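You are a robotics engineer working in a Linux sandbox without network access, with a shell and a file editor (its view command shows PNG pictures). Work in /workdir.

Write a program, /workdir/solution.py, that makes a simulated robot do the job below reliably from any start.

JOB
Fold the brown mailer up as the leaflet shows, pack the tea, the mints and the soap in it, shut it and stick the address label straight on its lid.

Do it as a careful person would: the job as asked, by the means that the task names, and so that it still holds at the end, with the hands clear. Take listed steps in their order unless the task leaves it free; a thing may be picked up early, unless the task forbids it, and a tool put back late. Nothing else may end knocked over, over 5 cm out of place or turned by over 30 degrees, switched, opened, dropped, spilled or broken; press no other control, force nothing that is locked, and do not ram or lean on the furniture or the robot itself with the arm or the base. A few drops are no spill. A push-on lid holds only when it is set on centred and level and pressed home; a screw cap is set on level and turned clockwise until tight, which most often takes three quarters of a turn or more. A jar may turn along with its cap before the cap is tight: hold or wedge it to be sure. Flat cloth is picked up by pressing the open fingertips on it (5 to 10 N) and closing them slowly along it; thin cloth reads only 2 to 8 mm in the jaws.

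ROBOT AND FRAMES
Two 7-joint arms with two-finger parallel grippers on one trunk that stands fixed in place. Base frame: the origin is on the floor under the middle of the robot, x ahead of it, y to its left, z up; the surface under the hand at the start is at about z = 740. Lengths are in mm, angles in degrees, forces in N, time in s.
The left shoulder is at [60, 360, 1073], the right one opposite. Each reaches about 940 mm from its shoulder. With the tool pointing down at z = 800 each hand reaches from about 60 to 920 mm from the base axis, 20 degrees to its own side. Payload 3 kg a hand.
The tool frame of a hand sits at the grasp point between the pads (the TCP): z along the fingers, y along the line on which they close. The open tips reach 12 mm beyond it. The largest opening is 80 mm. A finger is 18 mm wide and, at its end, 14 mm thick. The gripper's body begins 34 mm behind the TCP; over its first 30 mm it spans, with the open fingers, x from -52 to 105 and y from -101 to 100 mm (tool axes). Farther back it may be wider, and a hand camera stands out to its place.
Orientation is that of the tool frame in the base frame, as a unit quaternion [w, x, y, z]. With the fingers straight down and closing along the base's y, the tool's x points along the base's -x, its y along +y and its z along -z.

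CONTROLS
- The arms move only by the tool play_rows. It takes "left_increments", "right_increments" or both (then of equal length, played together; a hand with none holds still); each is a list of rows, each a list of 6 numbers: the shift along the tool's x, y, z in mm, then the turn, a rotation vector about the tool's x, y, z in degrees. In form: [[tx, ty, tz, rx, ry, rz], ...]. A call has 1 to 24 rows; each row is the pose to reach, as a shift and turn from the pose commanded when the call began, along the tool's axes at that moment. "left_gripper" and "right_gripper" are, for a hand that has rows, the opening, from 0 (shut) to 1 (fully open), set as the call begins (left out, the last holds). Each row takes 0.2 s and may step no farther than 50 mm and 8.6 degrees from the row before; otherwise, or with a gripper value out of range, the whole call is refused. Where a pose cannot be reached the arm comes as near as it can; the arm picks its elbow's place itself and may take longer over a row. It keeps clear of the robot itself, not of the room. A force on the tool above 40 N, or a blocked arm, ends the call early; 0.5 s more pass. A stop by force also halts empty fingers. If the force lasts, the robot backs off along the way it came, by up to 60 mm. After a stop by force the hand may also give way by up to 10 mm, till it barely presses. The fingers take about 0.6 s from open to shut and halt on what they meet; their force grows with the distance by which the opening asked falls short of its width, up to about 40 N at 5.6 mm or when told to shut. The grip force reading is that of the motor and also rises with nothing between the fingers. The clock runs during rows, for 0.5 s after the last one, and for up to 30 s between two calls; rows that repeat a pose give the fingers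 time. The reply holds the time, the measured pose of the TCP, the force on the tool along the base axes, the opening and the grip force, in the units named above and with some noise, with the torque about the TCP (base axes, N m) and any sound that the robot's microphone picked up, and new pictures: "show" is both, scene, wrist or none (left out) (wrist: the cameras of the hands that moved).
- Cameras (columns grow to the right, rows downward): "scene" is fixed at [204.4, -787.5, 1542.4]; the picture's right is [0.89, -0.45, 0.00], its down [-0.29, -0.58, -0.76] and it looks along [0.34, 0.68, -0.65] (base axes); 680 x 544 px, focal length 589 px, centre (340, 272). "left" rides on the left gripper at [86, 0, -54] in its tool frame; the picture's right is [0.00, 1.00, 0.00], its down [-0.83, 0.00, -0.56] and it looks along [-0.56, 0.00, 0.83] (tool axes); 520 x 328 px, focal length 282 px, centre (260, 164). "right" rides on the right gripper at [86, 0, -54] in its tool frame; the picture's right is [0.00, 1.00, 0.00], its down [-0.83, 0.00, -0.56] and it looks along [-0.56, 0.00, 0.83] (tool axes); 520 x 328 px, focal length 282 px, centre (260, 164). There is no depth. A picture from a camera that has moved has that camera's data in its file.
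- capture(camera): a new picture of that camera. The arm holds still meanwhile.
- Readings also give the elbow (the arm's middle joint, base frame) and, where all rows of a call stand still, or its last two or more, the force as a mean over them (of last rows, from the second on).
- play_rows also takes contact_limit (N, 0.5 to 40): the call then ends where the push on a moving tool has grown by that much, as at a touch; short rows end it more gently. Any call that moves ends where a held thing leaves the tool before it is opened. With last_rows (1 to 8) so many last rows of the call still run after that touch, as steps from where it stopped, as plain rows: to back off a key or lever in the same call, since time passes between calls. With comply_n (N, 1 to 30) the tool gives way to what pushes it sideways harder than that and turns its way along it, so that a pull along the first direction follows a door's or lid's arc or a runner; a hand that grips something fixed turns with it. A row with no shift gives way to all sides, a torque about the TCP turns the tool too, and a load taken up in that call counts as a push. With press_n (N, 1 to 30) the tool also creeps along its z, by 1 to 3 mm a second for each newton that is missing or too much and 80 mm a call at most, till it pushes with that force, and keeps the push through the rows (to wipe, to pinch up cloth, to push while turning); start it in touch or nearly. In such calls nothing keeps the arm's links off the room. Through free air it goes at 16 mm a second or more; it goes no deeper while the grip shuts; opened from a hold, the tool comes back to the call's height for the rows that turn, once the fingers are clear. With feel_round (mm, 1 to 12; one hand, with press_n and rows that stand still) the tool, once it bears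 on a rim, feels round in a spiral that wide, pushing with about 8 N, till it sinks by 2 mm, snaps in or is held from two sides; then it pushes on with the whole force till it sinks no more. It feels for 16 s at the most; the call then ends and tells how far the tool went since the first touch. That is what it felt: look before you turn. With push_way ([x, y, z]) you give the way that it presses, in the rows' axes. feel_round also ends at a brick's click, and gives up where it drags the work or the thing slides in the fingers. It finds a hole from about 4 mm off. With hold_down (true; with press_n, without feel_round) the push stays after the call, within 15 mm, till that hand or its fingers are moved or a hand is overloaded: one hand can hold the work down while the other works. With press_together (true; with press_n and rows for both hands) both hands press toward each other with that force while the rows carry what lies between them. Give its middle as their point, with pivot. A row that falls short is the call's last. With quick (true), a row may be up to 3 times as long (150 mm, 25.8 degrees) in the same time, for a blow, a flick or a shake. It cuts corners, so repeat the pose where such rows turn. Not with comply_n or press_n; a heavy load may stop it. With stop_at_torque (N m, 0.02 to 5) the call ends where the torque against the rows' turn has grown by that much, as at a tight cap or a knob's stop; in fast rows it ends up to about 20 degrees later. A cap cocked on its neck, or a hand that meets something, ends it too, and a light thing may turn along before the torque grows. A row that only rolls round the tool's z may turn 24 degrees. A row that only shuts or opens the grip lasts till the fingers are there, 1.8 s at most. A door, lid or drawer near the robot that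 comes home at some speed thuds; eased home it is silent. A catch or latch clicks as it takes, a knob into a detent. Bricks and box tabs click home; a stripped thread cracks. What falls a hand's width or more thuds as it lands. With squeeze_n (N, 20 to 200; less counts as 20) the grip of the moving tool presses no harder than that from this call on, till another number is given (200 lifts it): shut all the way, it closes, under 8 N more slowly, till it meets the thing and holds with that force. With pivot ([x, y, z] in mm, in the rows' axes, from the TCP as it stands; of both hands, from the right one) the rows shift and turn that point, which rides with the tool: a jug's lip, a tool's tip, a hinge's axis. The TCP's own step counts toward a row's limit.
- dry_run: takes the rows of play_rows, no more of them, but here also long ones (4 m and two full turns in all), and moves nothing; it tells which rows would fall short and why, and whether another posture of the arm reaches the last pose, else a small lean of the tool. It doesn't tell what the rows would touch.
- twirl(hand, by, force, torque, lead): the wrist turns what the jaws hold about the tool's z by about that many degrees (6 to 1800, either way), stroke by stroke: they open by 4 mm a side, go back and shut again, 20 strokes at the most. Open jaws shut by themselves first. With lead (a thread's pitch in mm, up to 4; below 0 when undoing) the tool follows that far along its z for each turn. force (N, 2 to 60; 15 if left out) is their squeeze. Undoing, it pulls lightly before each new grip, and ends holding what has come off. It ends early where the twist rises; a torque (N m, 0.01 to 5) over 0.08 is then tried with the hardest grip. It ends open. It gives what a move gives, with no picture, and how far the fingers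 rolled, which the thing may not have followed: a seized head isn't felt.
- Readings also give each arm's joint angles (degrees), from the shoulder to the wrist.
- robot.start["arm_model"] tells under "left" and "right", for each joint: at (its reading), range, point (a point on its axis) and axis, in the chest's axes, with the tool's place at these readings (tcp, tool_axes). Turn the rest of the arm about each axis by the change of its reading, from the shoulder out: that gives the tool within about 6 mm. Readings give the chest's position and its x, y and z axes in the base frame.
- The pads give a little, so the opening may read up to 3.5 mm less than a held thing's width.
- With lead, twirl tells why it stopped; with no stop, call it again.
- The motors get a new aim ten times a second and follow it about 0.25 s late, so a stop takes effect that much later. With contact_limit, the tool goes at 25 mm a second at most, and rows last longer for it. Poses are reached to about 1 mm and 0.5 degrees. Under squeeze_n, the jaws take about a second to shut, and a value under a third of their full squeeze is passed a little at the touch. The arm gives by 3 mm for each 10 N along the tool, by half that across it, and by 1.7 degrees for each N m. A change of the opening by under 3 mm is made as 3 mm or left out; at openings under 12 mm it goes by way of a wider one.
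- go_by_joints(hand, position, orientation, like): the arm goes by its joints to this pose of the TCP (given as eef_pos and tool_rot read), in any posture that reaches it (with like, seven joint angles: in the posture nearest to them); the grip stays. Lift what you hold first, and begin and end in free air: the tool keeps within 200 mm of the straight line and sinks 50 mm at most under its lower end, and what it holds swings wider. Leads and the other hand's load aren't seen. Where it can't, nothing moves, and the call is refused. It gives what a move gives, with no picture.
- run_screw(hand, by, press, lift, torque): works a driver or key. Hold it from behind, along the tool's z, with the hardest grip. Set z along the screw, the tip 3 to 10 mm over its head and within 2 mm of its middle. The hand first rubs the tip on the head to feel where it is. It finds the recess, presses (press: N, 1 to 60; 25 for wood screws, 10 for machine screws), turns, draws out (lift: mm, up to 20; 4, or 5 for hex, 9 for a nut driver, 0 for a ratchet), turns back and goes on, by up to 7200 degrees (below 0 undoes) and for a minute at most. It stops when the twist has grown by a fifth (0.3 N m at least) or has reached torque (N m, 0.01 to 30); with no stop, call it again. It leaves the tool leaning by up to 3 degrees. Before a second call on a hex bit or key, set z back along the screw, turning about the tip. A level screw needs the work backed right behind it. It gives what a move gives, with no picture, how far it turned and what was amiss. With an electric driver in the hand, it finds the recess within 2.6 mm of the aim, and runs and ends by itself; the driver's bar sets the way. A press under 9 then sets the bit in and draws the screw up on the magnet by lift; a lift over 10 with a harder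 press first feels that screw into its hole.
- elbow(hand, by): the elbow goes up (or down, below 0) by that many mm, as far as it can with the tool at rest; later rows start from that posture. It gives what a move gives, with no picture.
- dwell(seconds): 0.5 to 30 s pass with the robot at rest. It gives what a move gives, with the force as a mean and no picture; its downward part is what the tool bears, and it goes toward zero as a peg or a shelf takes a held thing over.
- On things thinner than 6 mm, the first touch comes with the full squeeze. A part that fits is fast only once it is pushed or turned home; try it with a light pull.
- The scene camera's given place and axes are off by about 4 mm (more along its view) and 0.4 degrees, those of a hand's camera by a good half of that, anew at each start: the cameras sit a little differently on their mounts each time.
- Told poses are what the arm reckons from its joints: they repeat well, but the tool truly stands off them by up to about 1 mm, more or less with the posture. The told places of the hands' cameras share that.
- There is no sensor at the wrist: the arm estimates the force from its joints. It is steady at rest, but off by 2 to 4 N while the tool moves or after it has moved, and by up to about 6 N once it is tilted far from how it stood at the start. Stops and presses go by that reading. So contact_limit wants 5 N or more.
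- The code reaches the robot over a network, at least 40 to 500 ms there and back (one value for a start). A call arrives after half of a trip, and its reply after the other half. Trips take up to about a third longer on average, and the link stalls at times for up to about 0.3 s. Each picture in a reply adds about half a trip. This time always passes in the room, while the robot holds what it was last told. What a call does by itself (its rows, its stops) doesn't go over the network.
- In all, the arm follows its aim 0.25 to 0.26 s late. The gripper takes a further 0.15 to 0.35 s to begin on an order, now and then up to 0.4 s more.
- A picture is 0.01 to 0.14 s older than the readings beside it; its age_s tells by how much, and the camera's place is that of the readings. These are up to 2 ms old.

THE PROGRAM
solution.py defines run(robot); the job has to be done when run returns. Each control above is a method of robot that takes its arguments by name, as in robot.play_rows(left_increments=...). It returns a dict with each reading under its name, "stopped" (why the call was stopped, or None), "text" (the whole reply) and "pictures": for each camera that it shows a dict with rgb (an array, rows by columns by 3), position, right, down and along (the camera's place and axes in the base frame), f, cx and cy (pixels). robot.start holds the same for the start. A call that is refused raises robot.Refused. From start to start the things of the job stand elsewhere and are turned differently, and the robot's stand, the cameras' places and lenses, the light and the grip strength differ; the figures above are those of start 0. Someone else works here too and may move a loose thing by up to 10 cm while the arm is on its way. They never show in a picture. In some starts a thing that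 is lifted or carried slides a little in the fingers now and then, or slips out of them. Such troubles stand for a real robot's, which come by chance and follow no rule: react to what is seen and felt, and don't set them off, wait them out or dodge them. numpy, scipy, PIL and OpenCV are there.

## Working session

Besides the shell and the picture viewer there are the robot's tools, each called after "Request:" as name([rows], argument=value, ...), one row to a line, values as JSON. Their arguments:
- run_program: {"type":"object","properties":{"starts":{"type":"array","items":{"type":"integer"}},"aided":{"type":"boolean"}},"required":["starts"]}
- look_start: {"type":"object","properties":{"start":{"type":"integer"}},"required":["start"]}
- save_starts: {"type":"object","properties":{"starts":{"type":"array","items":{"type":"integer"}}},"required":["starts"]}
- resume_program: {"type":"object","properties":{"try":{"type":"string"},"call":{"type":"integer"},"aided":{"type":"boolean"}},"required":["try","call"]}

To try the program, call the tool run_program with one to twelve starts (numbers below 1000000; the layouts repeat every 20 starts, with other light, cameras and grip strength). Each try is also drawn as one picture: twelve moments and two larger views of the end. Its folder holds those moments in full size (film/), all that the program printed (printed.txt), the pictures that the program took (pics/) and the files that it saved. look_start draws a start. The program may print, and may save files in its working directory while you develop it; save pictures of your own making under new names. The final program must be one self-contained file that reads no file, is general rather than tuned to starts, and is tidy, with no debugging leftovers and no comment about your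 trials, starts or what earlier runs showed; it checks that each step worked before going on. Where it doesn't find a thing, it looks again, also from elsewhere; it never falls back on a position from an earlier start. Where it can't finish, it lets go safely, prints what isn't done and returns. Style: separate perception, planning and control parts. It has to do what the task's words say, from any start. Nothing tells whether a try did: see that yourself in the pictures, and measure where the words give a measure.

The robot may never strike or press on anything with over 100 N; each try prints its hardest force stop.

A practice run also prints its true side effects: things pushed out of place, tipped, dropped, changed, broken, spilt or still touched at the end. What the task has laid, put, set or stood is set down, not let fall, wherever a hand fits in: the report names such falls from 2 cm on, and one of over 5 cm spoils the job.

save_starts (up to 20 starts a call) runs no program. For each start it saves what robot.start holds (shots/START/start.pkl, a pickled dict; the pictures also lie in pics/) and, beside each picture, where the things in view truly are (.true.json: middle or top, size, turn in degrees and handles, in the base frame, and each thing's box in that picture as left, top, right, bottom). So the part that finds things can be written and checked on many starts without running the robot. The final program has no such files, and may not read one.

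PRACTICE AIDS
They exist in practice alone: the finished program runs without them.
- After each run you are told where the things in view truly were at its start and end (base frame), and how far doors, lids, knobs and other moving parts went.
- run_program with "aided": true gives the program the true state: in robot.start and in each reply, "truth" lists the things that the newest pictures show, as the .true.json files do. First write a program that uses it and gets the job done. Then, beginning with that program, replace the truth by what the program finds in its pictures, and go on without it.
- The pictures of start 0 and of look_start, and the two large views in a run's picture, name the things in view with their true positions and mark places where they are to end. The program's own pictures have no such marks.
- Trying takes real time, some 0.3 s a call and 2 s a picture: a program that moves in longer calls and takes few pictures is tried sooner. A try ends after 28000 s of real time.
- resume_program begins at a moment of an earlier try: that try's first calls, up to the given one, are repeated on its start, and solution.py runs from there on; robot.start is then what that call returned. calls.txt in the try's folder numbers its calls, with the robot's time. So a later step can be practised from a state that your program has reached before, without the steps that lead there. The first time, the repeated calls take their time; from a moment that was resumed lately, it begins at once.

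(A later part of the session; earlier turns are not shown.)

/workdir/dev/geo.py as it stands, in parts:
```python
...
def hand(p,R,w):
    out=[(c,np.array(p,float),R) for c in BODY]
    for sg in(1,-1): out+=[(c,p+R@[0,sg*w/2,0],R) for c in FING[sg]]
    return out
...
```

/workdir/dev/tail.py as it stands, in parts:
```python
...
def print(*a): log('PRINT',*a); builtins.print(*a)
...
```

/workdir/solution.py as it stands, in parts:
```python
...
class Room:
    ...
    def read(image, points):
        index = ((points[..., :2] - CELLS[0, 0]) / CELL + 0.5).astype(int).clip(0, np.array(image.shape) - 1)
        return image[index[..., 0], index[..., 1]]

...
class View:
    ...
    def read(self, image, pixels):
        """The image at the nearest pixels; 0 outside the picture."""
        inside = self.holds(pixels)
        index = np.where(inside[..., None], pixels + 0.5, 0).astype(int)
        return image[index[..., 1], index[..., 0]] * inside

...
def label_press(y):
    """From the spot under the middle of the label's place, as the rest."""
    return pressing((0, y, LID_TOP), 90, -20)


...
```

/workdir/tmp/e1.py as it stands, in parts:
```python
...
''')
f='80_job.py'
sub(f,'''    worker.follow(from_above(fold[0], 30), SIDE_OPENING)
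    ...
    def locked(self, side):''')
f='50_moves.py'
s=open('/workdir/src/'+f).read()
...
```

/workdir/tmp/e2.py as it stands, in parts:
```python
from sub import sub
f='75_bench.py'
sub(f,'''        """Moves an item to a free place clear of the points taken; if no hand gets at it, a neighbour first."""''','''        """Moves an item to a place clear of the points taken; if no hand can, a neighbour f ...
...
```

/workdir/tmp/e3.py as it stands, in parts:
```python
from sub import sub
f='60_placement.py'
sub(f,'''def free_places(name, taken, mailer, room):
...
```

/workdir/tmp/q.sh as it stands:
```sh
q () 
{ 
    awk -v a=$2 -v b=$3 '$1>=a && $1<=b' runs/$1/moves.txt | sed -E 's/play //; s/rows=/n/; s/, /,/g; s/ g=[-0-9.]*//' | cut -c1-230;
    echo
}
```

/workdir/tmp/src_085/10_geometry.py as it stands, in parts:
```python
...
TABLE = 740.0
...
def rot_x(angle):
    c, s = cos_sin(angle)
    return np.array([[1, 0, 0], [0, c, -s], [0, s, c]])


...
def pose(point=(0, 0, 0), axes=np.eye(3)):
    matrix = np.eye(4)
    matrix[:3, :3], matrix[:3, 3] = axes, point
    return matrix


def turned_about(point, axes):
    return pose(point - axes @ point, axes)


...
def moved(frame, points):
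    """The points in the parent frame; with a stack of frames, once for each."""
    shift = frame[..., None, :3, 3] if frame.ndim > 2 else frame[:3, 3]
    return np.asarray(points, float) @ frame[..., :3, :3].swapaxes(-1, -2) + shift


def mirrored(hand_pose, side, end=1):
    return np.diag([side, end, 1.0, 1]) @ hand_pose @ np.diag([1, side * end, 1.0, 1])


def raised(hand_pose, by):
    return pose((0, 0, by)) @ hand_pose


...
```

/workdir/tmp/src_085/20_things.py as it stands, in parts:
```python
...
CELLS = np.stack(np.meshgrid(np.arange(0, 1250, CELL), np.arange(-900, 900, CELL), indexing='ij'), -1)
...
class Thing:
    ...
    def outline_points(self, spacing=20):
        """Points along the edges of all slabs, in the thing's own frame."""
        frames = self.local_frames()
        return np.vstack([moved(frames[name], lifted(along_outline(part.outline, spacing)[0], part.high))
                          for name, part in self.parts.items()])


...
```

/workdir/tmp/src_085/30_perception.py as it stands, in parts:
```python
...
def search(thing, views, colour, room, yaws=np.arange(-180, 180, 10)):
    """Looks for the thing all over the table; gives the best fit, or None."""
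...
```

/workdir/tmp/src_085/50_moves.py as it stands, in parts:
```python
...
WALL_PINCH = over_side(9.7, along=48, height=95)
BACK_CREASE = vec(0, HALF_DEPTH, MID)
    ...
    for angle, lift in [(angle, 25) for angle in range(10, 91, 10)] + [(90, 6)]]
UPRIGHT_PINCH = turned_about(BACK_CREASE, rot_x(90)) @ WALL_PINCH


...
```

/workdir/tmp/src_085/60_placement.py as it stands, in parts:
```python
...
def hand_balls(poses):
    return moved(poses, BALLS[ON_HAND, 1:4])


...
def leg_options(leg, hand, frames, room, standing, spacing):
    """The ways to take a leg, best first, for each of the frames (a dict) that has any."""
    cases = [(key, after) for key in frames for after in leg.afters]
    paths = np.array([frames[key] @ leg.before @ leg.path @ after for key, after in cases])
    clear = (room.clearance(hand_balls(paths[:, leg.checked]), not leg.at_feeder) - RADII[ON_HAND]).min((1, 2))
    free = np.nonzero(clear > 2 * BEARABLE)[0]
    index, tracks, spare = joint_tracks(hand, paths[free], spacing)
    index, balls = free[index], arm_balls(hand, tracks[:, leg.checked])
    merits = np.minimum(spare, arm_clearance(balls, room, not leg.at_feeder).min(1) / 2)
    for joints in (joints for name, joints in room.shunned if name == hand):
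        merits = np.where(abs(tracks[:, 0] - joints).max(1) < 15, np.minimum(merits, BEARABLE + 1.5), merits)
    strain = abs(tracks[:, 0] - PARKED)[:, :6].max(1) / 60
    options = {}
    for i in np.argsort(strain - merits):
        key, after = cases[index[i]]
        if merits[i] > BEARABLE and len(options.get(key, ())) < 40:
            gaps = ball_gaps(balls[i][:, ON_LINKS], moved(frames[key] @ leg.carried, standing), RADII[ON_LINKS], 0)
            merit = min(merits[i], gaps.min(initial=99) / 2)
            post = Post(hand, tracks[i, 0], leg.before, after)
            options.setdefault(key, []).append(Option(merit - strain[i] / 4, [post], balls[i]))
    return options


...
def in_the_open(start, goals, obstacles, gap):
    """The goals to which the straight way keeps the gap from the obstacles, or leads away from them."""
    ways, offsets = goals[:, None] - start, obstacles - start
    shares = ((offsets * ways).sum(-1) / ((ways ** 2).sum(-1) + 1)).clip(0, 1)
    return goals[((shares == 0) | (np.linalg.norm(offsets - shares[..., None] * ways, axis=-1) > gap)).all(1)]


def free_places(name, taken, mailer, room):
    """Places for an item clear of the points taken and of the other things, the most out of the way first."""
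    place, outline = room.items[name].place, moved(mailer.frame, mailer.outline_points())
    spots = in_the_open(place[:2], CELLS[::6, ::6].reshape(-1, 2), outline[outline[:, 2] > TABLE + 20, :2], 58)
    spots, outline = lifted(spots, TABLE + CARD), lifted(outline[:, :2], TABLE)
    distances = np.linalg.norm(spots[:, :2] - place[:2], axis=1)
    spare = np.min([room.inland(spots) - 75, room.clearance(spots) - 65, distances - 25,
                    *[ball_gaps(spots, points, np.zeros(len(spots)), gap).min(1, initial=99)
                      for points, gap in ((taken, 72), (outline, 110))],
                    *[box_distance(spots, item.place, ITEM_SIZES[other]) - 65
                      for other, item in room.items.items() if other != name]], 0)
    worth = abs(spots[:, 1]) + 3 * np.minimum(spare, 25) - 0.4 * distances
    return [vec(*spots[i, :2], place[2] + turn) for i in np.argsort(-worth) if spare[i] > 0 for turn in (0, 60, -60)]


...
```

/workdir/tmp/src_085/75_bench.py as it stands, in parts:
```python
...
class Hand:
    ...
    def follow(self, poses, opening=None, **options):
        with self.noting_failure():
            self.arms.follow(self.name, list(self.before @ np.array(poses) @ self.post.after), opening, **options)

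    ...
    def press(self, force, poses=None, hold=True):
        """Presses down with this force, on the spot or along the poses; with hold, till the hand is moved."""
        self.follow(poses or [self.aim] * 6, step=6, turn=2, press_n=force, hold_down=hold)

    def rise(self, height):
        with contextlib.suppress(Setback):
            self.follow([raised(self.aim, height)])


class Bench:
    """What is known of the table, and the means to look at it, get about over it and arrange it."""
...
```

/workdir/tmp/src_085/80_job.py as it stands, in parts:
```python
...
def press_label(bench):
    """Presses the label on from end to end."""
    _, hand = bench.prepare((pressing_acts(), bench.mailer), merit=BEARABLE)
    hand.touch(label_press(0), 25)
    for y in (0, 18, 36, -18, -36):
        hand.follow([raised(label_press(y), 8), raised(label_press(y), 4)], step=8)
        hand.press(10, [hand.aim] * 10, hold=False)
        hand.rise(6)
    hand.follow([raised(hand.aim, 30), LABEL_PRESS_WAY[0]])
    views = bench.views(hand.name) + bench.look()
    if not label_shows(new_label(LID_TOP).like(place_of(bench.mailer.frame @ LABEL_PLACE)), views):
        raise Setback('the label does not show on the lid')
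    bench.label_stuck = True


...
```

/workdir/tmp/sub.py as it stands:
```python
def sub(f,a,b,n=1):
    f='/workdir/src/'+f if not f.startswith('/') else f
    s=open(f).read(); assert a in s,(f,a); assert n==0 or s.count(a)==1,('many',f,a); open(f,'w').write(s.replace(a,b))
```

```bash
cd /workdir/tmp && python - <<'E'
from sub import sub
f='60_placement.py'
sub(f,"hand_balls(paths[:, leg.checked])","hand_balls(paths)")
sub(f,'''    spots = in_the_open(place[:2], CELLS[::6, ::6].reshape(-1, 2), outline[outline[:, 2] > TABLE + 20, :2], 58)
''','''    standing = np.vstack([outline[outline[:, 2] > TABLE + 20], moved(room.feeder.frame, room.feeder.outline_points())])
    spots = in_the_open(place[:2], CELLS[::6, ::6].reshape(-1, 2), standing[:, :2], 65)
''')
E
cd ..; cat > tmp/knock.py <<'E'
import sys,glob,re
# lists moves of the feeder/leaflet, and of items while no hand grips them
for d in sorted(sum([glob.glob('/workdir/runs/%s*'%a) for a in sys.argv[1:]],[])):
    last={}; out=[]
    for l in open(d+'/moves.txt'):
        n=l.split()[0]; p=[float(x) for x in re.search(r'p=\[(.*?)\]',l)[1].split(',')]
        for k,v in re.findall(r'(\w+)@([-\d,]+)',l):
            v=[int(x) for x in v.split(',')]
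            if k in last and k in('feeder','leaflet','tea','mints','soap'):
                dd=max(abs(a-b) for a,b in zip(v[:2],last[k][:2])); near=max(abs(a-b) for a,b in zip(v[:3],p))<25
                if not near and dd>2 and abs(last[k][2]-v[2])<5: out.append(f'#{n}{l.split()[2]} {k} {dd} (hand {max(abs(a-b) for a,b in zip(v[:2],p)):.0f} off z{p[2]:.0f})')
            last[k]=v
    print(d[-11:],'; '.join(out))
E
python tmp/knock.py 077 082 085 | cut -c1-400
```

```text
077_start40 #498l tea 4 (hand 54 off z842); #498l mints 4 (hand 59 off z842); #498l soap 4 (hand 25 off z842); #550l tea 19 (hand 62 off z820); #550l mints 20 (hand 28 off z820); #550l soap 22 (hand 14 off z820); #553l tea 3 (hand 70 off z821); #553l mints 4 (hand 33 off z821); #553l soap 3 (hand 22 off z821)
077_start41 #432r tea 5 (hand 54 off z840); #432r mints 5 (hand 48 off z840); #432r soap 5 (hand 33 off z840); #492l tea 5 (hand 64 off z821); #492l mints 5 (hand 38 off z821); #492l soap 5 (hand 21 off z821)
077_start42 #305l soap 96 (hand 41 off z824)
077_start44 #481l tea 3 (hand 46 off z841); #481l mints 4 (hand 57 off z841); #481l soap 4 (hand 27 off z841); #542l tea 9 (hand 71 off z820); #542l mints 10 (hand 31 off z820); #542l soap 9 (hand 22 off z820)
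077_start46 #378l tea 54 (hand 58 off z800); #380l tea 11 (hand 70 off z910); #476r tea 4 (hand 54 off z841); #476r mints 4 (hand 49 off z841); #476r soap 4 (hand 29 off z841)
077_start49 #431l tea 4 (hand 52 off z840); #431l mints 4 (hand 51 off z840); #431l soap 4 (hand 32 off z840); #496l tea 12 (hand 68 off z821); #496l mints 12 (hand 35 off z821); #496l soap 12 (hand 14 off z821); #499l tea 3 (hand 68 off z821); #527l tea 6 (hand 69 off z821); #527l mints 6 (hand 35 off z821); #527l soap 7 (hand 19 off z821); #558l tea 8 (hand 68 off z821); #558l mints 12 (hand 36 
077_start50 #519l tea 3 (hand 56 off z840); #519l mints 3 (hand 46 off z840); #519l soap 3 (hand 27 off z840); #520l tea 3 (hand 57 off z820)
077_start52 #537l tea 5 (hand 51 off z841); #537l mints 3 (hand 52 off z841); #537l soap 3 (hand 32 off z841); #602l tea 12 (hand 69 off z821); #602l mints 9 (hand 35 off z821); #602l soap 11 (hand 16 off z821); #633l tea 16 (hand 69 off z821); #633l mints 19 (hand 34 off z821); #633l soap 18 (hand 16 off z821); #664l tea 11 (hand 69 off z821); #664l mints 10 (hand 35 off z821); #664l soap 10 (han
077_start54 #194l soap 39 (hand 39 off z800); #196l soap 28 (hand 67 off z911); #507r tea 4 (hand 52 off z840); #507r mints 4 (hand 52 off z840); #507r soap 4 (hand 26 off z840); #571l tea 8 (hand 70 off z821); #571l mints 8 (hand 35 off z821); #571l soap 8 (hand 19 off z821)
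077_start59 #452l tea 4 (hand 51 off z839); #452l mints 3 (hand 52 off z839); #452l soap 4 (hand 30 off z839); #526l tea 17 (hand 69 off z820); #526l soap 18 (hand 14 off z820); #529l soap 3 (hand 25 off z821)
082_start42 
082_start43 #71l mints 380 (hand 28 off z778)
082_start45 #509l tea 4 (hand 52 off z840); #509l soap 4 (hand 29 off z840); #569l tea 8 (hand 70 off z821); #569l mints 10 (hand 33 off z821); #569l soap 10 (hand 20 off z821)
082_start47 #163l mints 3 (hand 180 off z849); #165r mints 4 (hand 267 off z824); #492l mints 3 (hand 58 off z840); #492l soap 3 (hand 26 off z840); #554l tea 13 (hand 70 off z821); #554l mints 10 (hand 29 off z821); #554l soap 13 (hand 21 off z821)
082_start48 #487l tea 4 (hand 54 off z841); #487l mints 4 (hand 47 off z841); #487l soap 5 (hand 28 off z841); #550l tea 4 (hand 64 off z821); #550l mints 5 (hand 37 off z821); #550l soap 5 (hand 27 off z821)
082_start51 #443r tea 3 (hand 49 off z918); #450r tea 4 (hand 54 off z840); #450r mints 3 (hand 48 off z840); #450r soap 3 (hand 31 off z840); #509l tea 11 (hand 67 off z820); #509l mints 10 (hand 36 off z820); #509l soap 11 (hand 20 off z820)
082_start53 #477r tea 4 (hand 57 off z840); #477r mints 4 (hand 47 off z840); #477r soap 5 (hand 31 off z840); #536l tea 22 (hand 68 off z820); #536l mints 22 (hand 36 off z820); #536l soap 23 (hand 16 off z820)
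082_start55 
082_start56 #442l tea 5 (hand 48 off z840); #442l mints 4 (hand 54 off z840); #442l soap 4 (hand 31 off z840); #501l tea 8 (hand 66 off z821); #501l mints 11 (hand 36 off z821); #501l soap 8 (hand 18 off z821); #504l soap 3 (hand 34 off z822)
082_start57 #428l tea 3 (hand 46 off z841); #428l mints 4 (hand 58 off z841); #428l soap 3 (hand 26 off z841); #429l mints 3 (hand 58 off z821); #429l soap 3 (hand 29 off z821); #488l tea 3 (hand 73 off z821); #488l mints 3 (hand 36 off z821); #488l soap 4 (hand 23 off z821)
082_start58 #440l tea 3 (hand 52 off z778); #463l tea 3 (hand 44 off z841); #463l mints 4 (hand 58 off z841); #463l soap 3 (hand 26 off z841); #519l tea 10 (hand 74 off z821); #519l mints 11 (hand 28 off z821); #519l soap 12 (hand 20 off z821); #522l tea 3 (hand 80 off z821)
082_start60 #389l soap 62 (hand 66 off z799); #391l soap 13 (hand 79 off z799); #462l tea 3 (hand 50 off z841); #462l mints 3 (hand 59 off z841); #514l tea 14 (hand 64 off z821); #514l soap 19 (hand 15 off z821)
085_start61 #424r tea 5 (hand 55 off z840); #424r mints 4 (hand 48 off z840); #424r soap 4 (hand 33 off z840); #485l tea 22 (hand 68 off z820); #485l mints 21 (hand 35 off z820); #485l soap 21 (hand 16 off z820)
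085_start62 #225r feeder 75 (hand 166 off z774); #495l mints 3 (hand 3 off z835); #592l tea 3 (hand 56 off z840); #592l soap 4 (hand 28 off z840); #657l tea 14 (hand 67 off z821); #657l mints 15 (hand 36 off z821); #657l soap 16 (hand 16 off z821)
085_start63 #512r tea 5 (hand 44 off z840); #512r mints 4 (hand 58 off z840); #512r soap 4 (hand 29 off z840); #569l tea 9 (hand 73 off z821); #569l mints 9 (hand 30 off z821); #569l soap 10 (hand 19 off z821); #572l tea 4 (hand 76 off z822); #572l soap 3 (hand 28 off z822)
085_start64 #445l tea 3 (hand 45 off z841); #445l mints 4 (hand 60 off z841); #445l soap 4 (hand 25 off z841)
085_start66 #461r tea 4 (hand 53 off z841); #461r mints 5 (hand 51 off z841); #461r soap 5 (hand 27 off z841); #517l tea 6 (hand 71 off z821); #517l mints 8 (hand 34 off z821); #517l soap 8 (hand 21 off z821)
085_start69 #356l tea 41 (hand 42 off z800); #358l tea 13 (hand 55 off z800); #530l tea 4 (hand 53 off z840); #530l soap 4 (hand 31 off z840); #588l tea 13 (hand 71 off z821); #588l mints 13 (hand 33 off z821); #588l soap 13 (hand 16 off z821)
085_start70 #509l tea 4 (hand 50 off z839); #509l mints 4 (hand 52 off z839); #509l soap 4 (hand 29 off z839); #565l tea 22 (hand 68 off z820); #565l mints 21 (hand 34 off z820); #565l soap 23 (hand 16 off z820); #568l tea 3 (hand 69 off z821)
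085_start72 #198l soap 49 (hand 33 off z812); #544l soap 3 (hand 7 off z917); #551l tea 4 (hand 45 off z839); #551l mints 4 (hand 55 off z839); #551l soap 4 (hand 28 off z839); #616l tea 9 (hand 66 off z818); #616l mints 16 (hand 34 off z818); #616l soap 13 (hand 15 off z818)
085_start74 #550r tea 4 (hand 50 off z841); #550r mints 4 (hand 54 off z841); #550r soap 3 (hand 32 off z841); #614l tea 8 (hand 70 off z821); #614l mints 6 (hand 34 off z821); #614l soap 7 (hand 17 off z821)
085_start75 #450l tea 3 (hand 45 off z840); #450l mints 3 (hand 60 off z840); #450l soap 3 (hand 26 off z840); #509l tea 6 (hand 70 off z821); #509l mints 9 (hand 32 off z821); #509l soap 7 (hand 21 off z821)
085_start79 #435l tea 4 (hand 50 off z839); #435l mints 4 (hand 51 off z839); #435l soap 4 (hand 26 off z839); #494l tea 11 (hand 67 off z821); #494l mints 12 (hand 34 off z821); #494l soap 12 (hand 17 off z821)
085_start80 #445l tea 5 (hand 50 off z841); #445l mints 4 (hand 58 off z841); #445l soap 4 (hand 22 off z841); #497l tea 4 (hand 72 off z821); #497l mints 3 (hand 41 off z821); #497l soap 4 (hand 24 off z821)
```

```bash
cd /workdir && . tmp/q.sh; q 085_start61 462 497 | sed -E 's/ oF=[^ ]* q=[^ ]*//; s/ (tea|mints|soap)@[^ ]*//g' | cut -c1-150
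```

```text
462 go_b l n0 p=[535.9,199.8,949.1] F=[-1.1,-0.9,3.9] w=12.2 | 
463 go_b l n0 p=[487.9,382.4,1129.0] F=[0.4,-0.8,1.7] w=12.2 | 
464 r n4 p=[430.7,60.6,955.5] F=[1.1,0.7,-1.4] w=24.7 | label@451,64,806,99
465 go_b r n0 p=[532.7,-209.9,982.5] F=[-0.8,1.3,-0.4] w=24.7 | 
466 go_b r n0 p=[487.8,-382.4,1128.3] F=[0.9,-1.2,-0.7] w=24.7 | 
469 go_b l n0 p=[458.1,208.6,930.6] F=[-2.0,-1.1,1.7] w=12.2 | 
470 go_b l n0 p=[407.0,140.0,876.9] F=[0.2,0.0,1.5] w=12.2 | 
471 go_b l n0 p=[391.7,53.6,961.9] F=[-0.6,-0.6,-0.1] w=12.2 | 
472 l n5 p=[450.1,63.1,845.0] F=[-1.3,-3.2,-0.9] w=25.2 | 
474 l n2 p=[450.2,63.7,825.9] F=[-1.8,-0.8,0.5] w=25.2 | 
475 l n5 p=[450.6,63.0,820.8] F=[-1.0,-0.5,4.5] w=25.4 | 
476 l n3 p=[450.1,63.1,824.0] F=[-0.2,-0.5,0.1] w=25.2 | 
477 l n10 p=[450.3,62.8,820.5] F=[-1.0,2.2,11.0] w=25.7 | 
478 l n1 p=[450.3,62.8,822.5] F=[-0.5,-0.2,-0.7] w=25.2 | 
479 l n4 p=[433.5,60.3,819.8] F=[-0.2,0.8,8.8] w=25.4 | tf=88.4
480 l n10 p=[433.5,60.3,819.8] F=[-1.9,0.6,9.9] w=25.4 | 
481 l n1 p=[433.3,60.5,822.0] F=[-2.6,-0.1,0.7] w=25.2 | 
482 l n4 p=[415.4,57.6,819.2] F=[1.0,1.7,7.8] w=25.7 | 
483 l n10 p=[415.4,57.6,819.2] F=[0.1,1.4,11.9] w=25.7 | 
484 l n1 p=[414.7,57.2,821.2] F=[-0.8,-2.4,-1.0] w=25.2 | 
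485 l n8 p=[467.1,65.9,820.3] F=[-6.0,2.5,15.2] w=25.7 | mailer@466,85,741,-81 label@473,67,806,99 tf=88.1
486 l n10 p=[467.2,65.9,820.4] F=[-5.7,1.3,9.9] w=25.7 | 
487 l n1 p=[469.0,66.3,823.4] F=[-1.0,-0.3,0.5] w=25.2 | 
488 l n4 p=[485.7,68.8,821.0] F=[-3.8,3.9,12.1] w=25.7 | 
489 l n10 p=[485.7,68.9,821.0] F=[-1.7,3.1,9.5] w=25.4 | 
490 l n1 p=[486.1,69.5,823.1] F=[-0.7,0.2,0.2] w=25.2 | 
491 l n5 p=[391.6,54.6,953.3] F=[-0.1,-0.5,-1.0] w=25.2 | 
493 go_b l n0 p=[452.1,228.5,887.0] F=[0.0,0.4,1.9] w=25.2 | 
494 go_b l n0 p=[488.2,382.4,1129.0] F=[-1.8,-2.8,-0.5] w=25.2 | 
```

```bash
cd /workdir/tmp && python - <<'E'
from sub import sub
sub('75_bench.py','''    def rise(self, height):
        with contextlib.suppress(Setback):
            self.follow([raised(self.aim, height)])
''','''    def rise(self, height):
        """Goes up into free air and takes the aim anew there, since pressing shifts it."""
        with contextlib.suppress(Setback):
            self.follow([raised(self.aim, height)])
        self.arms.aims[self.name] = self.arms.pose(self.name)
''')
sub('80_job.py','''        hand.follow([raised(label_press(y), 8), raised(label_press(y), 4)], step=8)
        hand.press(10, [hand.aim] * 10, hold=False)
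        hand.rise(6)
''','''        hand.follow([raised(label_press(y), 10), raised(label_press(y), 3)], step=8)
        hand.press(10, [hand.aim] * 10, hold=False)
        hand.rise(15)
''')
E
cd ..; ./build; python - <<'E'
import ast,re,collections
s=open('/workdir/solution.py').read(); t=ast.parse(s)
names=collections.Counter(re.findall(r'[A-Za-z_]\w*',s))
for n in ast.walk(t):
    if isinstance(n,(ast.FunctionDef,ast.ClassDef)) and names[n.name]<2: print('unused def',n.name)
    if isinstance(n,ast.Name) and isinstance(n.ctx,ast.Store) and names[n.id]<2: print('unused name',n.id,n.lineno)
    if isinstance(n,ast.FunctionDef):
        used={x.id for x in ast.walk(n) if isinstance(x,ast.Name) and isinstance(x.ctx,ast.Load)}
        for a in n.args.args:
            if a.arg not in used and a.arg!='self': print('unused arg',n.name,a.arg)
        for x in ast.walk(n):
            if isinstance(x,ast.Name) and isinstance(x.ctx,ast.Store) and x.id not in used and x.id!='_': print('unused local',n.name,x.id)
L=s.splitlines(); print(len(L),max(map(len,L)),sum(len(l)>125 for l in L))
E
cat src/10_geometry.py; sed -n '60,134p' src/40_arm.py
```

```text
unused def run
unused name UPRIGHT_PINCH 992
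2297 138 25
"""Folds a mailer, packs three things in it, shuts it and sticks the address label on its lid.

The parts of the file, in order: geometry, models of the things, perception, planning (the arms,
the hands' paths, where to work), control, and the job. Lengths are in mm, angles in degrees and
forces in N. A pose is a 4 x 4 matrix; a place is (x, y, yaw) on the table.
"""
import contextlib
import copy
import itertools
import math
from collections import Counter, namedtuple

import cv2
import numpy as np
from scipy import sparse
from scipy.spatial.transform import Rotation

# ======================================================================================
# Geometry
# ======================================================================================

TABLE = 740.0
HANDS = ('left', 'right')
OTHER = {'left': 'right', 'right': 'left'}
SIDES = (-1, 1)


def vec(*values):
    return np.array(values, float)


def cos_sin(angle):
    return math.cos(math.radians(angle)), math.sin(math.radians(angle))


def wrapped(angle, period=360):
    return (angle + period / 2) % period - period / 2


def rot_x(angle):
    c, s = cos_sin(angle)
    return np.array([[1, 0, 0], [0, c, -s], [0, s, c]])


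def rot_y(angle):
    c, s = cos_sin(angle)
    return np.array([[c, 0, s], [0, 1, 0], [-s, 0, c]])


def rot_z(angle):
    c, s = cos_sin(angle)
    return np.array([[c, -s, 0], [s, c, 0], [0, 0, 1]])


def rot_vec(vector):
    return cv2.Rodrigues(np.radians(np.asarray(vector, float)))[0]


def turn_of(axes):
    return Rotation.from_matrix(axes).as_rotvec(degrees=True)


def pose(point=(0, 0, 0), axes=np.eye(3)):
    matrix = np.eye(4)
    matrix[:3, :3], matrix[:3, 3] = axes, point
    return matrix


def turned_about(point, axes):
    return pose(point - axes @ point, axes)


def frame_of(place):
    return pose((place[0], place[1], TABLE), rot_z(place[2]))


def place_of(frame):
    return vec(frame[0, 3], frame[1, 3], math.degrees(math.atan2(frame[1, 0], frame[0, 0])))


def distance_between(place, other):
    """A degree of yaw counts as 2 mm."""
    return math.hypot(*(place[:2] - other[:2]), 2 * wrapped(place[2] - other[2]))


def moved(frame, points):
    """The points in the parent frame; with a stack of frames, once for each."""
    shift = frame[..., None, :3, 3] if frame.ndim > 2 else frame[:3, 3]
    return np.asarray(points, float) @ frame[..., :3, :3].swapaxes(-1, -2) + shift


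def mirrored(hand_pose, side, end=1):
    return np.diag([side, end, 1.0, 1]) @ hand_pose @ np.diag([1, side * end, 1.0, 1])


def raised(hand_pose, by):
    return pose((0, 0, by)) @ hand_pose


def backed(hand_pose, by):
    return hand_pose @ pose((0, 0, -by))


def spaced(start, poses, step, turn):
    """The poses after start, with more put between them so that no step or turn is longer than given."""
    result = []
    for goal in poses:
        shift, swing = goal[:3, 3] - start[:3, 3], turn_of(start[:3, :3].T @ goal[:3, :3])
        count = max(1, math.ceil(np.linalg.norm(shift) / step), math.ceil(np.linalg.norm(swing) / turn))
        result += [pose(start[:3, 3] + shift * i / count, start[:3, :3] @ rot_vec(swing * i / count))
                   for i in range(1, count + 1)]
        start = goal
    return result


def from_table(table, key):
    """The row of a table at the given value of its first column, without that column."""
    columns = np.array(table, float).T
    return [np.interp(key, columns[0], column) for column in columns[1:]]


def box_distance(points, place, size):
    """Distance of points from a box that stands on the table; below 0 inside it."""
    local = moved(np.linalg.inv(frame_of(place)), points)
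    beyond = np.stack([abs(local[..., 0]) - size[0] / 2, abs(local[..., 1]) - size[1] / 2,
                       local[..., 2] - size[2]], -1)
    return np.linalg.norm(np.maximum(beyond, 0), axis=-1) + np.minimum(beyond.max(-1), 0)
def ball_gaps(balls_a, balls_b, radii_a=RADII, radii_b=RADII):
    squares = (balls_a ** 2).sum(-1)[..., None] + (balls_b ** 2).sum(-1)[..., None, :]
    return np.sqrt(abs(squares - 2 * balls_a @ balls_b.swapaxes(-1, -2))) - radii_a[:, None] - radii_b


def postures_at(goals, spacing):
    """The right arm's postures at the tool's poses, for a row of angles of its last joint: (pose index, joints)."""
    def dot(a, b):
        return (a * b).sum(-1, keepdims=True)

    def shoulder_from_wrist(elbow):
        return 82.5 - 82.5 * np.cos(elbow) - 316 * np.sin(elbow), 82.5 * np.sin(elbow) - 316 * np.cos(elbow) - 384

    last = np.arange(JOINT_LOW[6] + spacing / 2, JOINT_HIGH[6], spacing) + JOINT_ZERO[6]
    q7, wrist_way, shoulder_way = np.array(list(itertools.product(np.radians(last), SIDES, SIDES))).T[..., None]
    tool_x, tool_y, tool_z, point = np.moveaxis(goals[:, None, :3], -1, 0)
    turn = q7 + math.radians(TOOL_TURN)
    x6, y6 = np.cos(turn) * tool_x - np.sin(turn) * tool_y, -tool_z
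    reach = SHOULDER - point + 207 * tool_z + 88 * x6
    elbows = np.radians(np.linspace(-178, -28, 300))
    q4 = np.interp(np.sqrt(dot(reach, reach)), np.hypot(*shoulder_from_wrist(elbows)), elbows, np.nan, np.nan)
    across, along = shoulder_from_wrist(q4)
    share = along / np.hypot(dot(reach, x6), dot(reach, y6))
    q6 = np.arctan2(dot(reach, x6), dot(reach, y6)) + wrist_way * np.arccos(np.where(abs(share) <= 1, share, np.nan))
    x5, y4 = np.cos(q6) * x6 - np.sin(q6) * y6, np.sin(q6) * x6 + np.cos(q6) * y6
    x4 = (reach - along * y4) / across
    q5 = np.arctan2(-dot(x5, np.cross(x4, y4)), dot(x5, x4))
    x3, z3 = np.cos(q4) * x4 - np.sin(q4) * y4, np.sin(q4) * x4 + np.cos(q4) * y4
    q1 = np.arctan2(shoulder_way * z3[..., 1:2], shoulder_way * z3[..., :1])
    q2 = shoulder_way * np.arccos(z3[..., 2:].clip(-1, 1))
    q3 = np.arctan2(shoulder_way * np.cross(z3, x3)[..., 2:], -shoulder_way * x3[..., 2:])
    angles = np.degrees(np.concatenate(np.broadcast_arrays(q1, q2, q3, q4, q5, q6, q7), -1))
    joints = JOINT_LOW + (JOINT_SIGN * (angles - JOINT_ZERO) - JOINT_LOW) % 360
    valid = (joints < JOINT_HIGH).all(-1)
    return np.nonzero(valid)[0], joints[valid]


def followed(joints, goals):
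    """The postures that the right arm takes for nearby poses: it moves its joints as little as it can."""
    for _ in range(2):
        frames = link_frames(joints)
        tool, axes = frames[:, 7], frames[:, :7, :, 2] * JOINT_SIGN[:, None]
        miss = np.c_[(goals[:, :3, 3] - tool[..., 3]) / 1000, np.cross(tool[..., :3], goals[:, :3, :3], axis=1).sum(2) / 2]
        effect = np.concatenate([np.cross(axes, tool[:, None, :, 3] - frames[:, :7, :, 3]) / 1000, axes], 2)
        change = effect @ np.linalg.solve(effect.swapaxes(1, 2) @ effect + 1e-6 * np.eye(6), miss[..., None])
        joints = joints + np.degrees(change[..., 0])
    return joints


def strokes_between(start, goal):
    """Postures on the straight way to the goal, so near each other that the robot keeps to that way."""
    tool = link_frames(np.linspace(start, goal, 9))[:, 7, :, 3]
    bulge = np.linalg.norm(tool - np.linspace(tool[0], tool[-1], 9), axis=1).max()
    sag = tool[[0, -1], 2].min() - tool[:, 2].min()
    if bulge < 100 and sag < 25 and (abs(goal - start) < (70, 70, 70, 70, 110, 110, 220)).all():
        return [goal]
    return strokes_between(start, (start + goal) / 2) + strokes_between((start + goal) / 2, goal)


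def joint_tracks(hand, paths, spacing):
    """The ways in which an arm can follow each of the paths: (path index, joints along it, degrees to spare)."""
    paths = as_right(hand, paths)
    index, joints = postures_at(paths[:, 0], spacing)
    tracks = np.repeat(joints[:, None], paths.shape[1], 1)
    spare, alive = np.full(len(index), 25.0), np.arange(len(index))
    for k in range(paths.shape[1]):
        before = tracks[alive, max(k - 1, 0)]
        tracks[alive, k] = joints = followed(before, paths[index[alive], k])
        margins = np.minimum(joints - JOINT_LOW, JOINT_HIGH - joints)
        # Postures are less certain where the upper arm stands upright, and where the elbow is nearly straight.
        margins[:, (0, 2)] *= (abs(joints[:, 1:2]) / 30).clip(0.4, 1)
        stretch = 0.75 * (joints[:, 3] - JOINT_LOW[3])
        spare[alive] = np.c_[margins, stretch, 40 - 1.2 * abs(joints - before), spare[alive]].min(1)
        alive = alive[spare[alive] > 1]
    return index[alive], tracks[alive], spare[alive]
```

```bash
cd /workdir/tmp && python - <<'E'
from sub import sub
sub('10_geometry.py','''def mirrored(hand_pose, side, end=1):
    return np.diag([side, end, 1.0, 1]) @ hand_pose @ np.diag([1, side * end, 1.0, 1])


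''','')
sub('50_moves.py','UPRIGHT_PINCH = turned_about(BACK_CREASE, rot_x(90)) @ WALL_PINCH\n','')
E
cd ..; ./build; cat > tmp/unused.py <<'E'
import ast,collections
s=open('/workdir/solution.py').read(); t=ast.parse(s)
use=collections.Counter([x.id for x in ast.walk(t) if isinstance(x,ast.Name) and isinstance(x.ctx,ast.Load)]+[x.attr for x in ast.walk(t) if isinstance(x,ast.Attribute) and isinstance(x.ctx,ast.Load)])
import builtins
defined=set(dir(builtins))
for n in ast.walk(t):
    if isinstance(n,(ast.FunctionDef,ast.ClassDef)): defined.add(n.name); use[n.name] or n.name.startswith('__') or print('unused def',n.name)
    if isinstance(n,ast.Name) and isinstance(n.ctx,ast.Store): defined.add(n.id); use[n.id] or n.id=='_' or print('unused name',n.id)
    if isinstance(n,ast.Attribute) and isinstance(n.ctx,ast.Store) and not use[n.attr]: print('unused attr',n.attr)
    if isinstance(n,ast.arg): defined.add(n.arg)
    if isinstance(n,ast.alias): defined.add(n.asname or n.name)
print('undefined',{x.id for x in ast.walk(t) if isinstance(x,ast.Name)}-defined)
E
python tmp/unused.py; awk 'length>120{print FILENAME":"FNR": "$0}' src/*.py | cut -c5-
```

```text
unused def run
undefined {'refusal', 'setback'}
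20_things.py:98:                 frames[name] = frames[name] @ turned_about(vec(*point, MID), rot_vec(vec(*direction, 0) * self.angles[name]))
30_perception.py:22:     outlines = cv2.findContours(cv2.morphologyEx(solid, cv2.MORPH_CLOSE, np.ones((5, 5))), cv2.RETR_EXTERNAL, cv2.CHAIN_APPROX_SIMPLE)[0]
30_perception.py:48:         self.colours.update(grey=grey & (self.light > 0.75), dark=grey & (self.light < 0.75), white=grey & (self.light > 1.05))
30_perception.py:56:         self.colours['card'] &= ((room.inland(points) > 10) & (room.read(room.leaflet_map, points) > 0)).reshape(self.shape)
30_perception.py:112:     """Coarse search for the place at which the thing's slabs, with their middle near a point, fall on their own colours."""
30_perception.py:116:         axes = [np.arange(low + (high - low) % spacing / 2, high, spacing) for low, high in zip(part.outline.min(0), part.outline.max(0))]
30_perception.py:117:         inner = [p for p in itertools.product(*axes) if cv2.pointPolygonTest(part.outline.astype(np.float32), p, False) > 0]
30_perception.py:203:         return np.concatenate([[]] + [((view.project(moved(frames[name], points), tried.get(view.camera)) - found) * way).sum(1)
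30_perception.py:226:     return sum(view.read(image, view.project(points)).astype(int) for view, image in zip(views, images)).reshape(CELLS.shape[:2])
30_perception.py:246:     bare, pale = (from_above_map(views, [view.colours[colour] for view in views], 0) > 0 for colour in ('table', 'grey'))
40_arm.py:102:         miss = np.c_[(goals[:, :3, 3] - tool[..., 3]) / 1000, np.cross(tool[..., :3], goals[:, :3, :3], axis=1).sum(2) / 2]
50_moves.py:88: WING_LIFT = [at_wing(7.5, -4, 25)] + [at_wing(angle, *from_table([(8, -5, 30, 8), (25, -7, 30, 26), (45, -10, 30, 26)], angle))
50_moves.py:211:     return [grasp, raised(grasp, ITEM_CARRY), raised(shift @ grasp, ITEM_CARRY), raised(shift @ grasp, 15), shift @ grasp]
50_moves.py:236:     return vec(0, HALF_DEPTH - LID_LENGTH * s - radius * s2 + off * c2, MID + WALL_HEIGHT + LID_LENGTH * c + radius * c2 + off * s2)
60_placement.py:19:     def __init__(self, path, side=1, end=1, turns=(AS_IS,), leave=(), shared=1.0, grip=None, at_feeder=False, origin=AS_IS):
60_placement.py:80:     """Each later option after the earlier one that suits it best. The hands themselves miss each other by their paths."""
60_placement.py:105:                 options.insert(0, leg_options(leg, hand, left, room, outline[outline[:, 2] > 30], spacing) if left else {})
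60_placement.py:155:     detours = np.random.default_rng(0).normal((0, -15, 0, 0, 0, 0, 0), 22, (320, 7)) * np.linspace(4, 0.2, 320).clip(0, 1)[:, None]
60_placement.py:168:         best = max(best, ((clear - wanted).min(), [goal] if np.allclose(via, middle) else [via, goal]), key=lambda way: way[0])
60_placement.py:194:         self.costs, self.came_from = sparse.csgraph.dijkstra(graph, indices=self.nearest(self.start), return_predecessors=True)
60_placement.py:197:         return int(np.linalg.norm(np.c_[self.places[:, :2] - place[:2], wrapped(self.places[:, 2] - place[2])], axis=1).argmin())
65_acts.py:52:     return [Act(side, [Leg(way, side)], base, sweep=elbow_room(lifted(along_outline(base, 30)[0], WALL_HEIGHT))) for side in SIDES]
65_acts.py:59:     return [Act((list(moves @ hold), opening), [Leg([backed(hold, 110), *moves @ hold, backed(moves[-1] @ hold, 110)], grip=hold)],
65_acts.py:74:     return [Act(turn, [Leg(from_above(item_grasp(name), ITEM_HOVER), origin=pose(axes=rot_z(turn)))], hands=hands) for turn in turns]
65_acts.py:82:     tips = moved(frame @ item_grasp(name), list(itertools.product((-FINGER_HALF, 0, FINGER_HALF), (-reach, reach), [TIP])))
65_acts.py:129:     work = [raised(TUCK_BEND[0], 60)] + TUCK_BEND + [backed(TUCK_BEND[-1], 45), backed(TUCK_IN[0], 70)] + TUCK_IN + LID_DOWN
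65_acts.py:138:             acts = [Act(lean, [Leg(label_pick(lean) + label_peel(lean), turns=(flip @ swivel,), at_feeder=True)], hands=(hand,))
65_acts.py:142:     return list({(plan.posts[0].hand, plan.posts[0].after[0, 0]): plan for plan in plans[::-1] if plan.merit > enough}.values())
65_acts.py:152:     return [Act('label', [Leg(LABEL_PRESS_WAY + [label_press(36), label_press(-36)], way, way, EITHER, origin=LABEL_PLACE)])
70_control.py:10:     """The two arms. aims holds the poses that they were last told, holds the forces with which they hold the work down."""
70_control.py:39:         arguments = {hand + '_increments': [[*map(float, shift[:3, 3]), *map(float, turn_of(shift[:3, :3]))] for shift in shifts]}
70_control.py:48:         trouble = self.reply['stopped'] or next((line for line in self.reply['text'].splitlines() if 'out of reach' in line), None)
70_control.py:54:         """Takes the hand through the poses, in rows of at most this step and turn. A hold that a jolt ends is taken anew."""
75_bench.py:46:             self.arms.follow(self.name, list(self.before @ np.array(poses) @ self.post.after), step=step, contact_limit=force)
75_bench.py:61:         """Goes over an edge of the mailer along the fingers, after a last look at whether it is still there, and grips it."""
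75_bench.py:83:     LOOKOUTS = [pose((480, -200, 1030), facing(-110)), pose((340, -280, 1150), facing(170)), pose((640, -230, 1100), facing(-10)),
75_bench.py:100:         if abs(self.arms.joints(hand) - joints).max() < 8 and np.allclose(self.arms.pose(hand), tool_pose(hand, joints), atol=10):
75_bench.py:103:         points = np.zeros((0, 3)) if self.mailer.place is None else moved(self.mailer.frame, self.mailer.outline_points(30))
75_bench.py:258:             if goal is not None and slides < (2 if good else 8) and distance_between(goal, self.mailer.place) > (20 if plan else 4):
75_bench.py:292:         """Moves an item to a place clear of the points taken; if no hand can, a neighbour first, or it to any free place."""
80_job.py:13:                                         (swing_acts(mailer), C_SHAPE), merit=GOOD if len(flat) < len(EARS) else BEARABLE)
80_job.py:109:     bench.expect(*side_locked(side), shapes=[shape.like(angles=side_sprung(side)) for shape in (bench.mailer, *bench.shapes[-1:])])
80_job.py:126:     """Twisted one way, the jaws lift the lining's tabs over the base till it lies flat; the other way, they push them home."""
80_job.py:142:     side, holder, worker = bench.prepare((side_acts(mailer, *loose), mailer), *[(wing_acts(side), mailer) for side in SIDES])
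```

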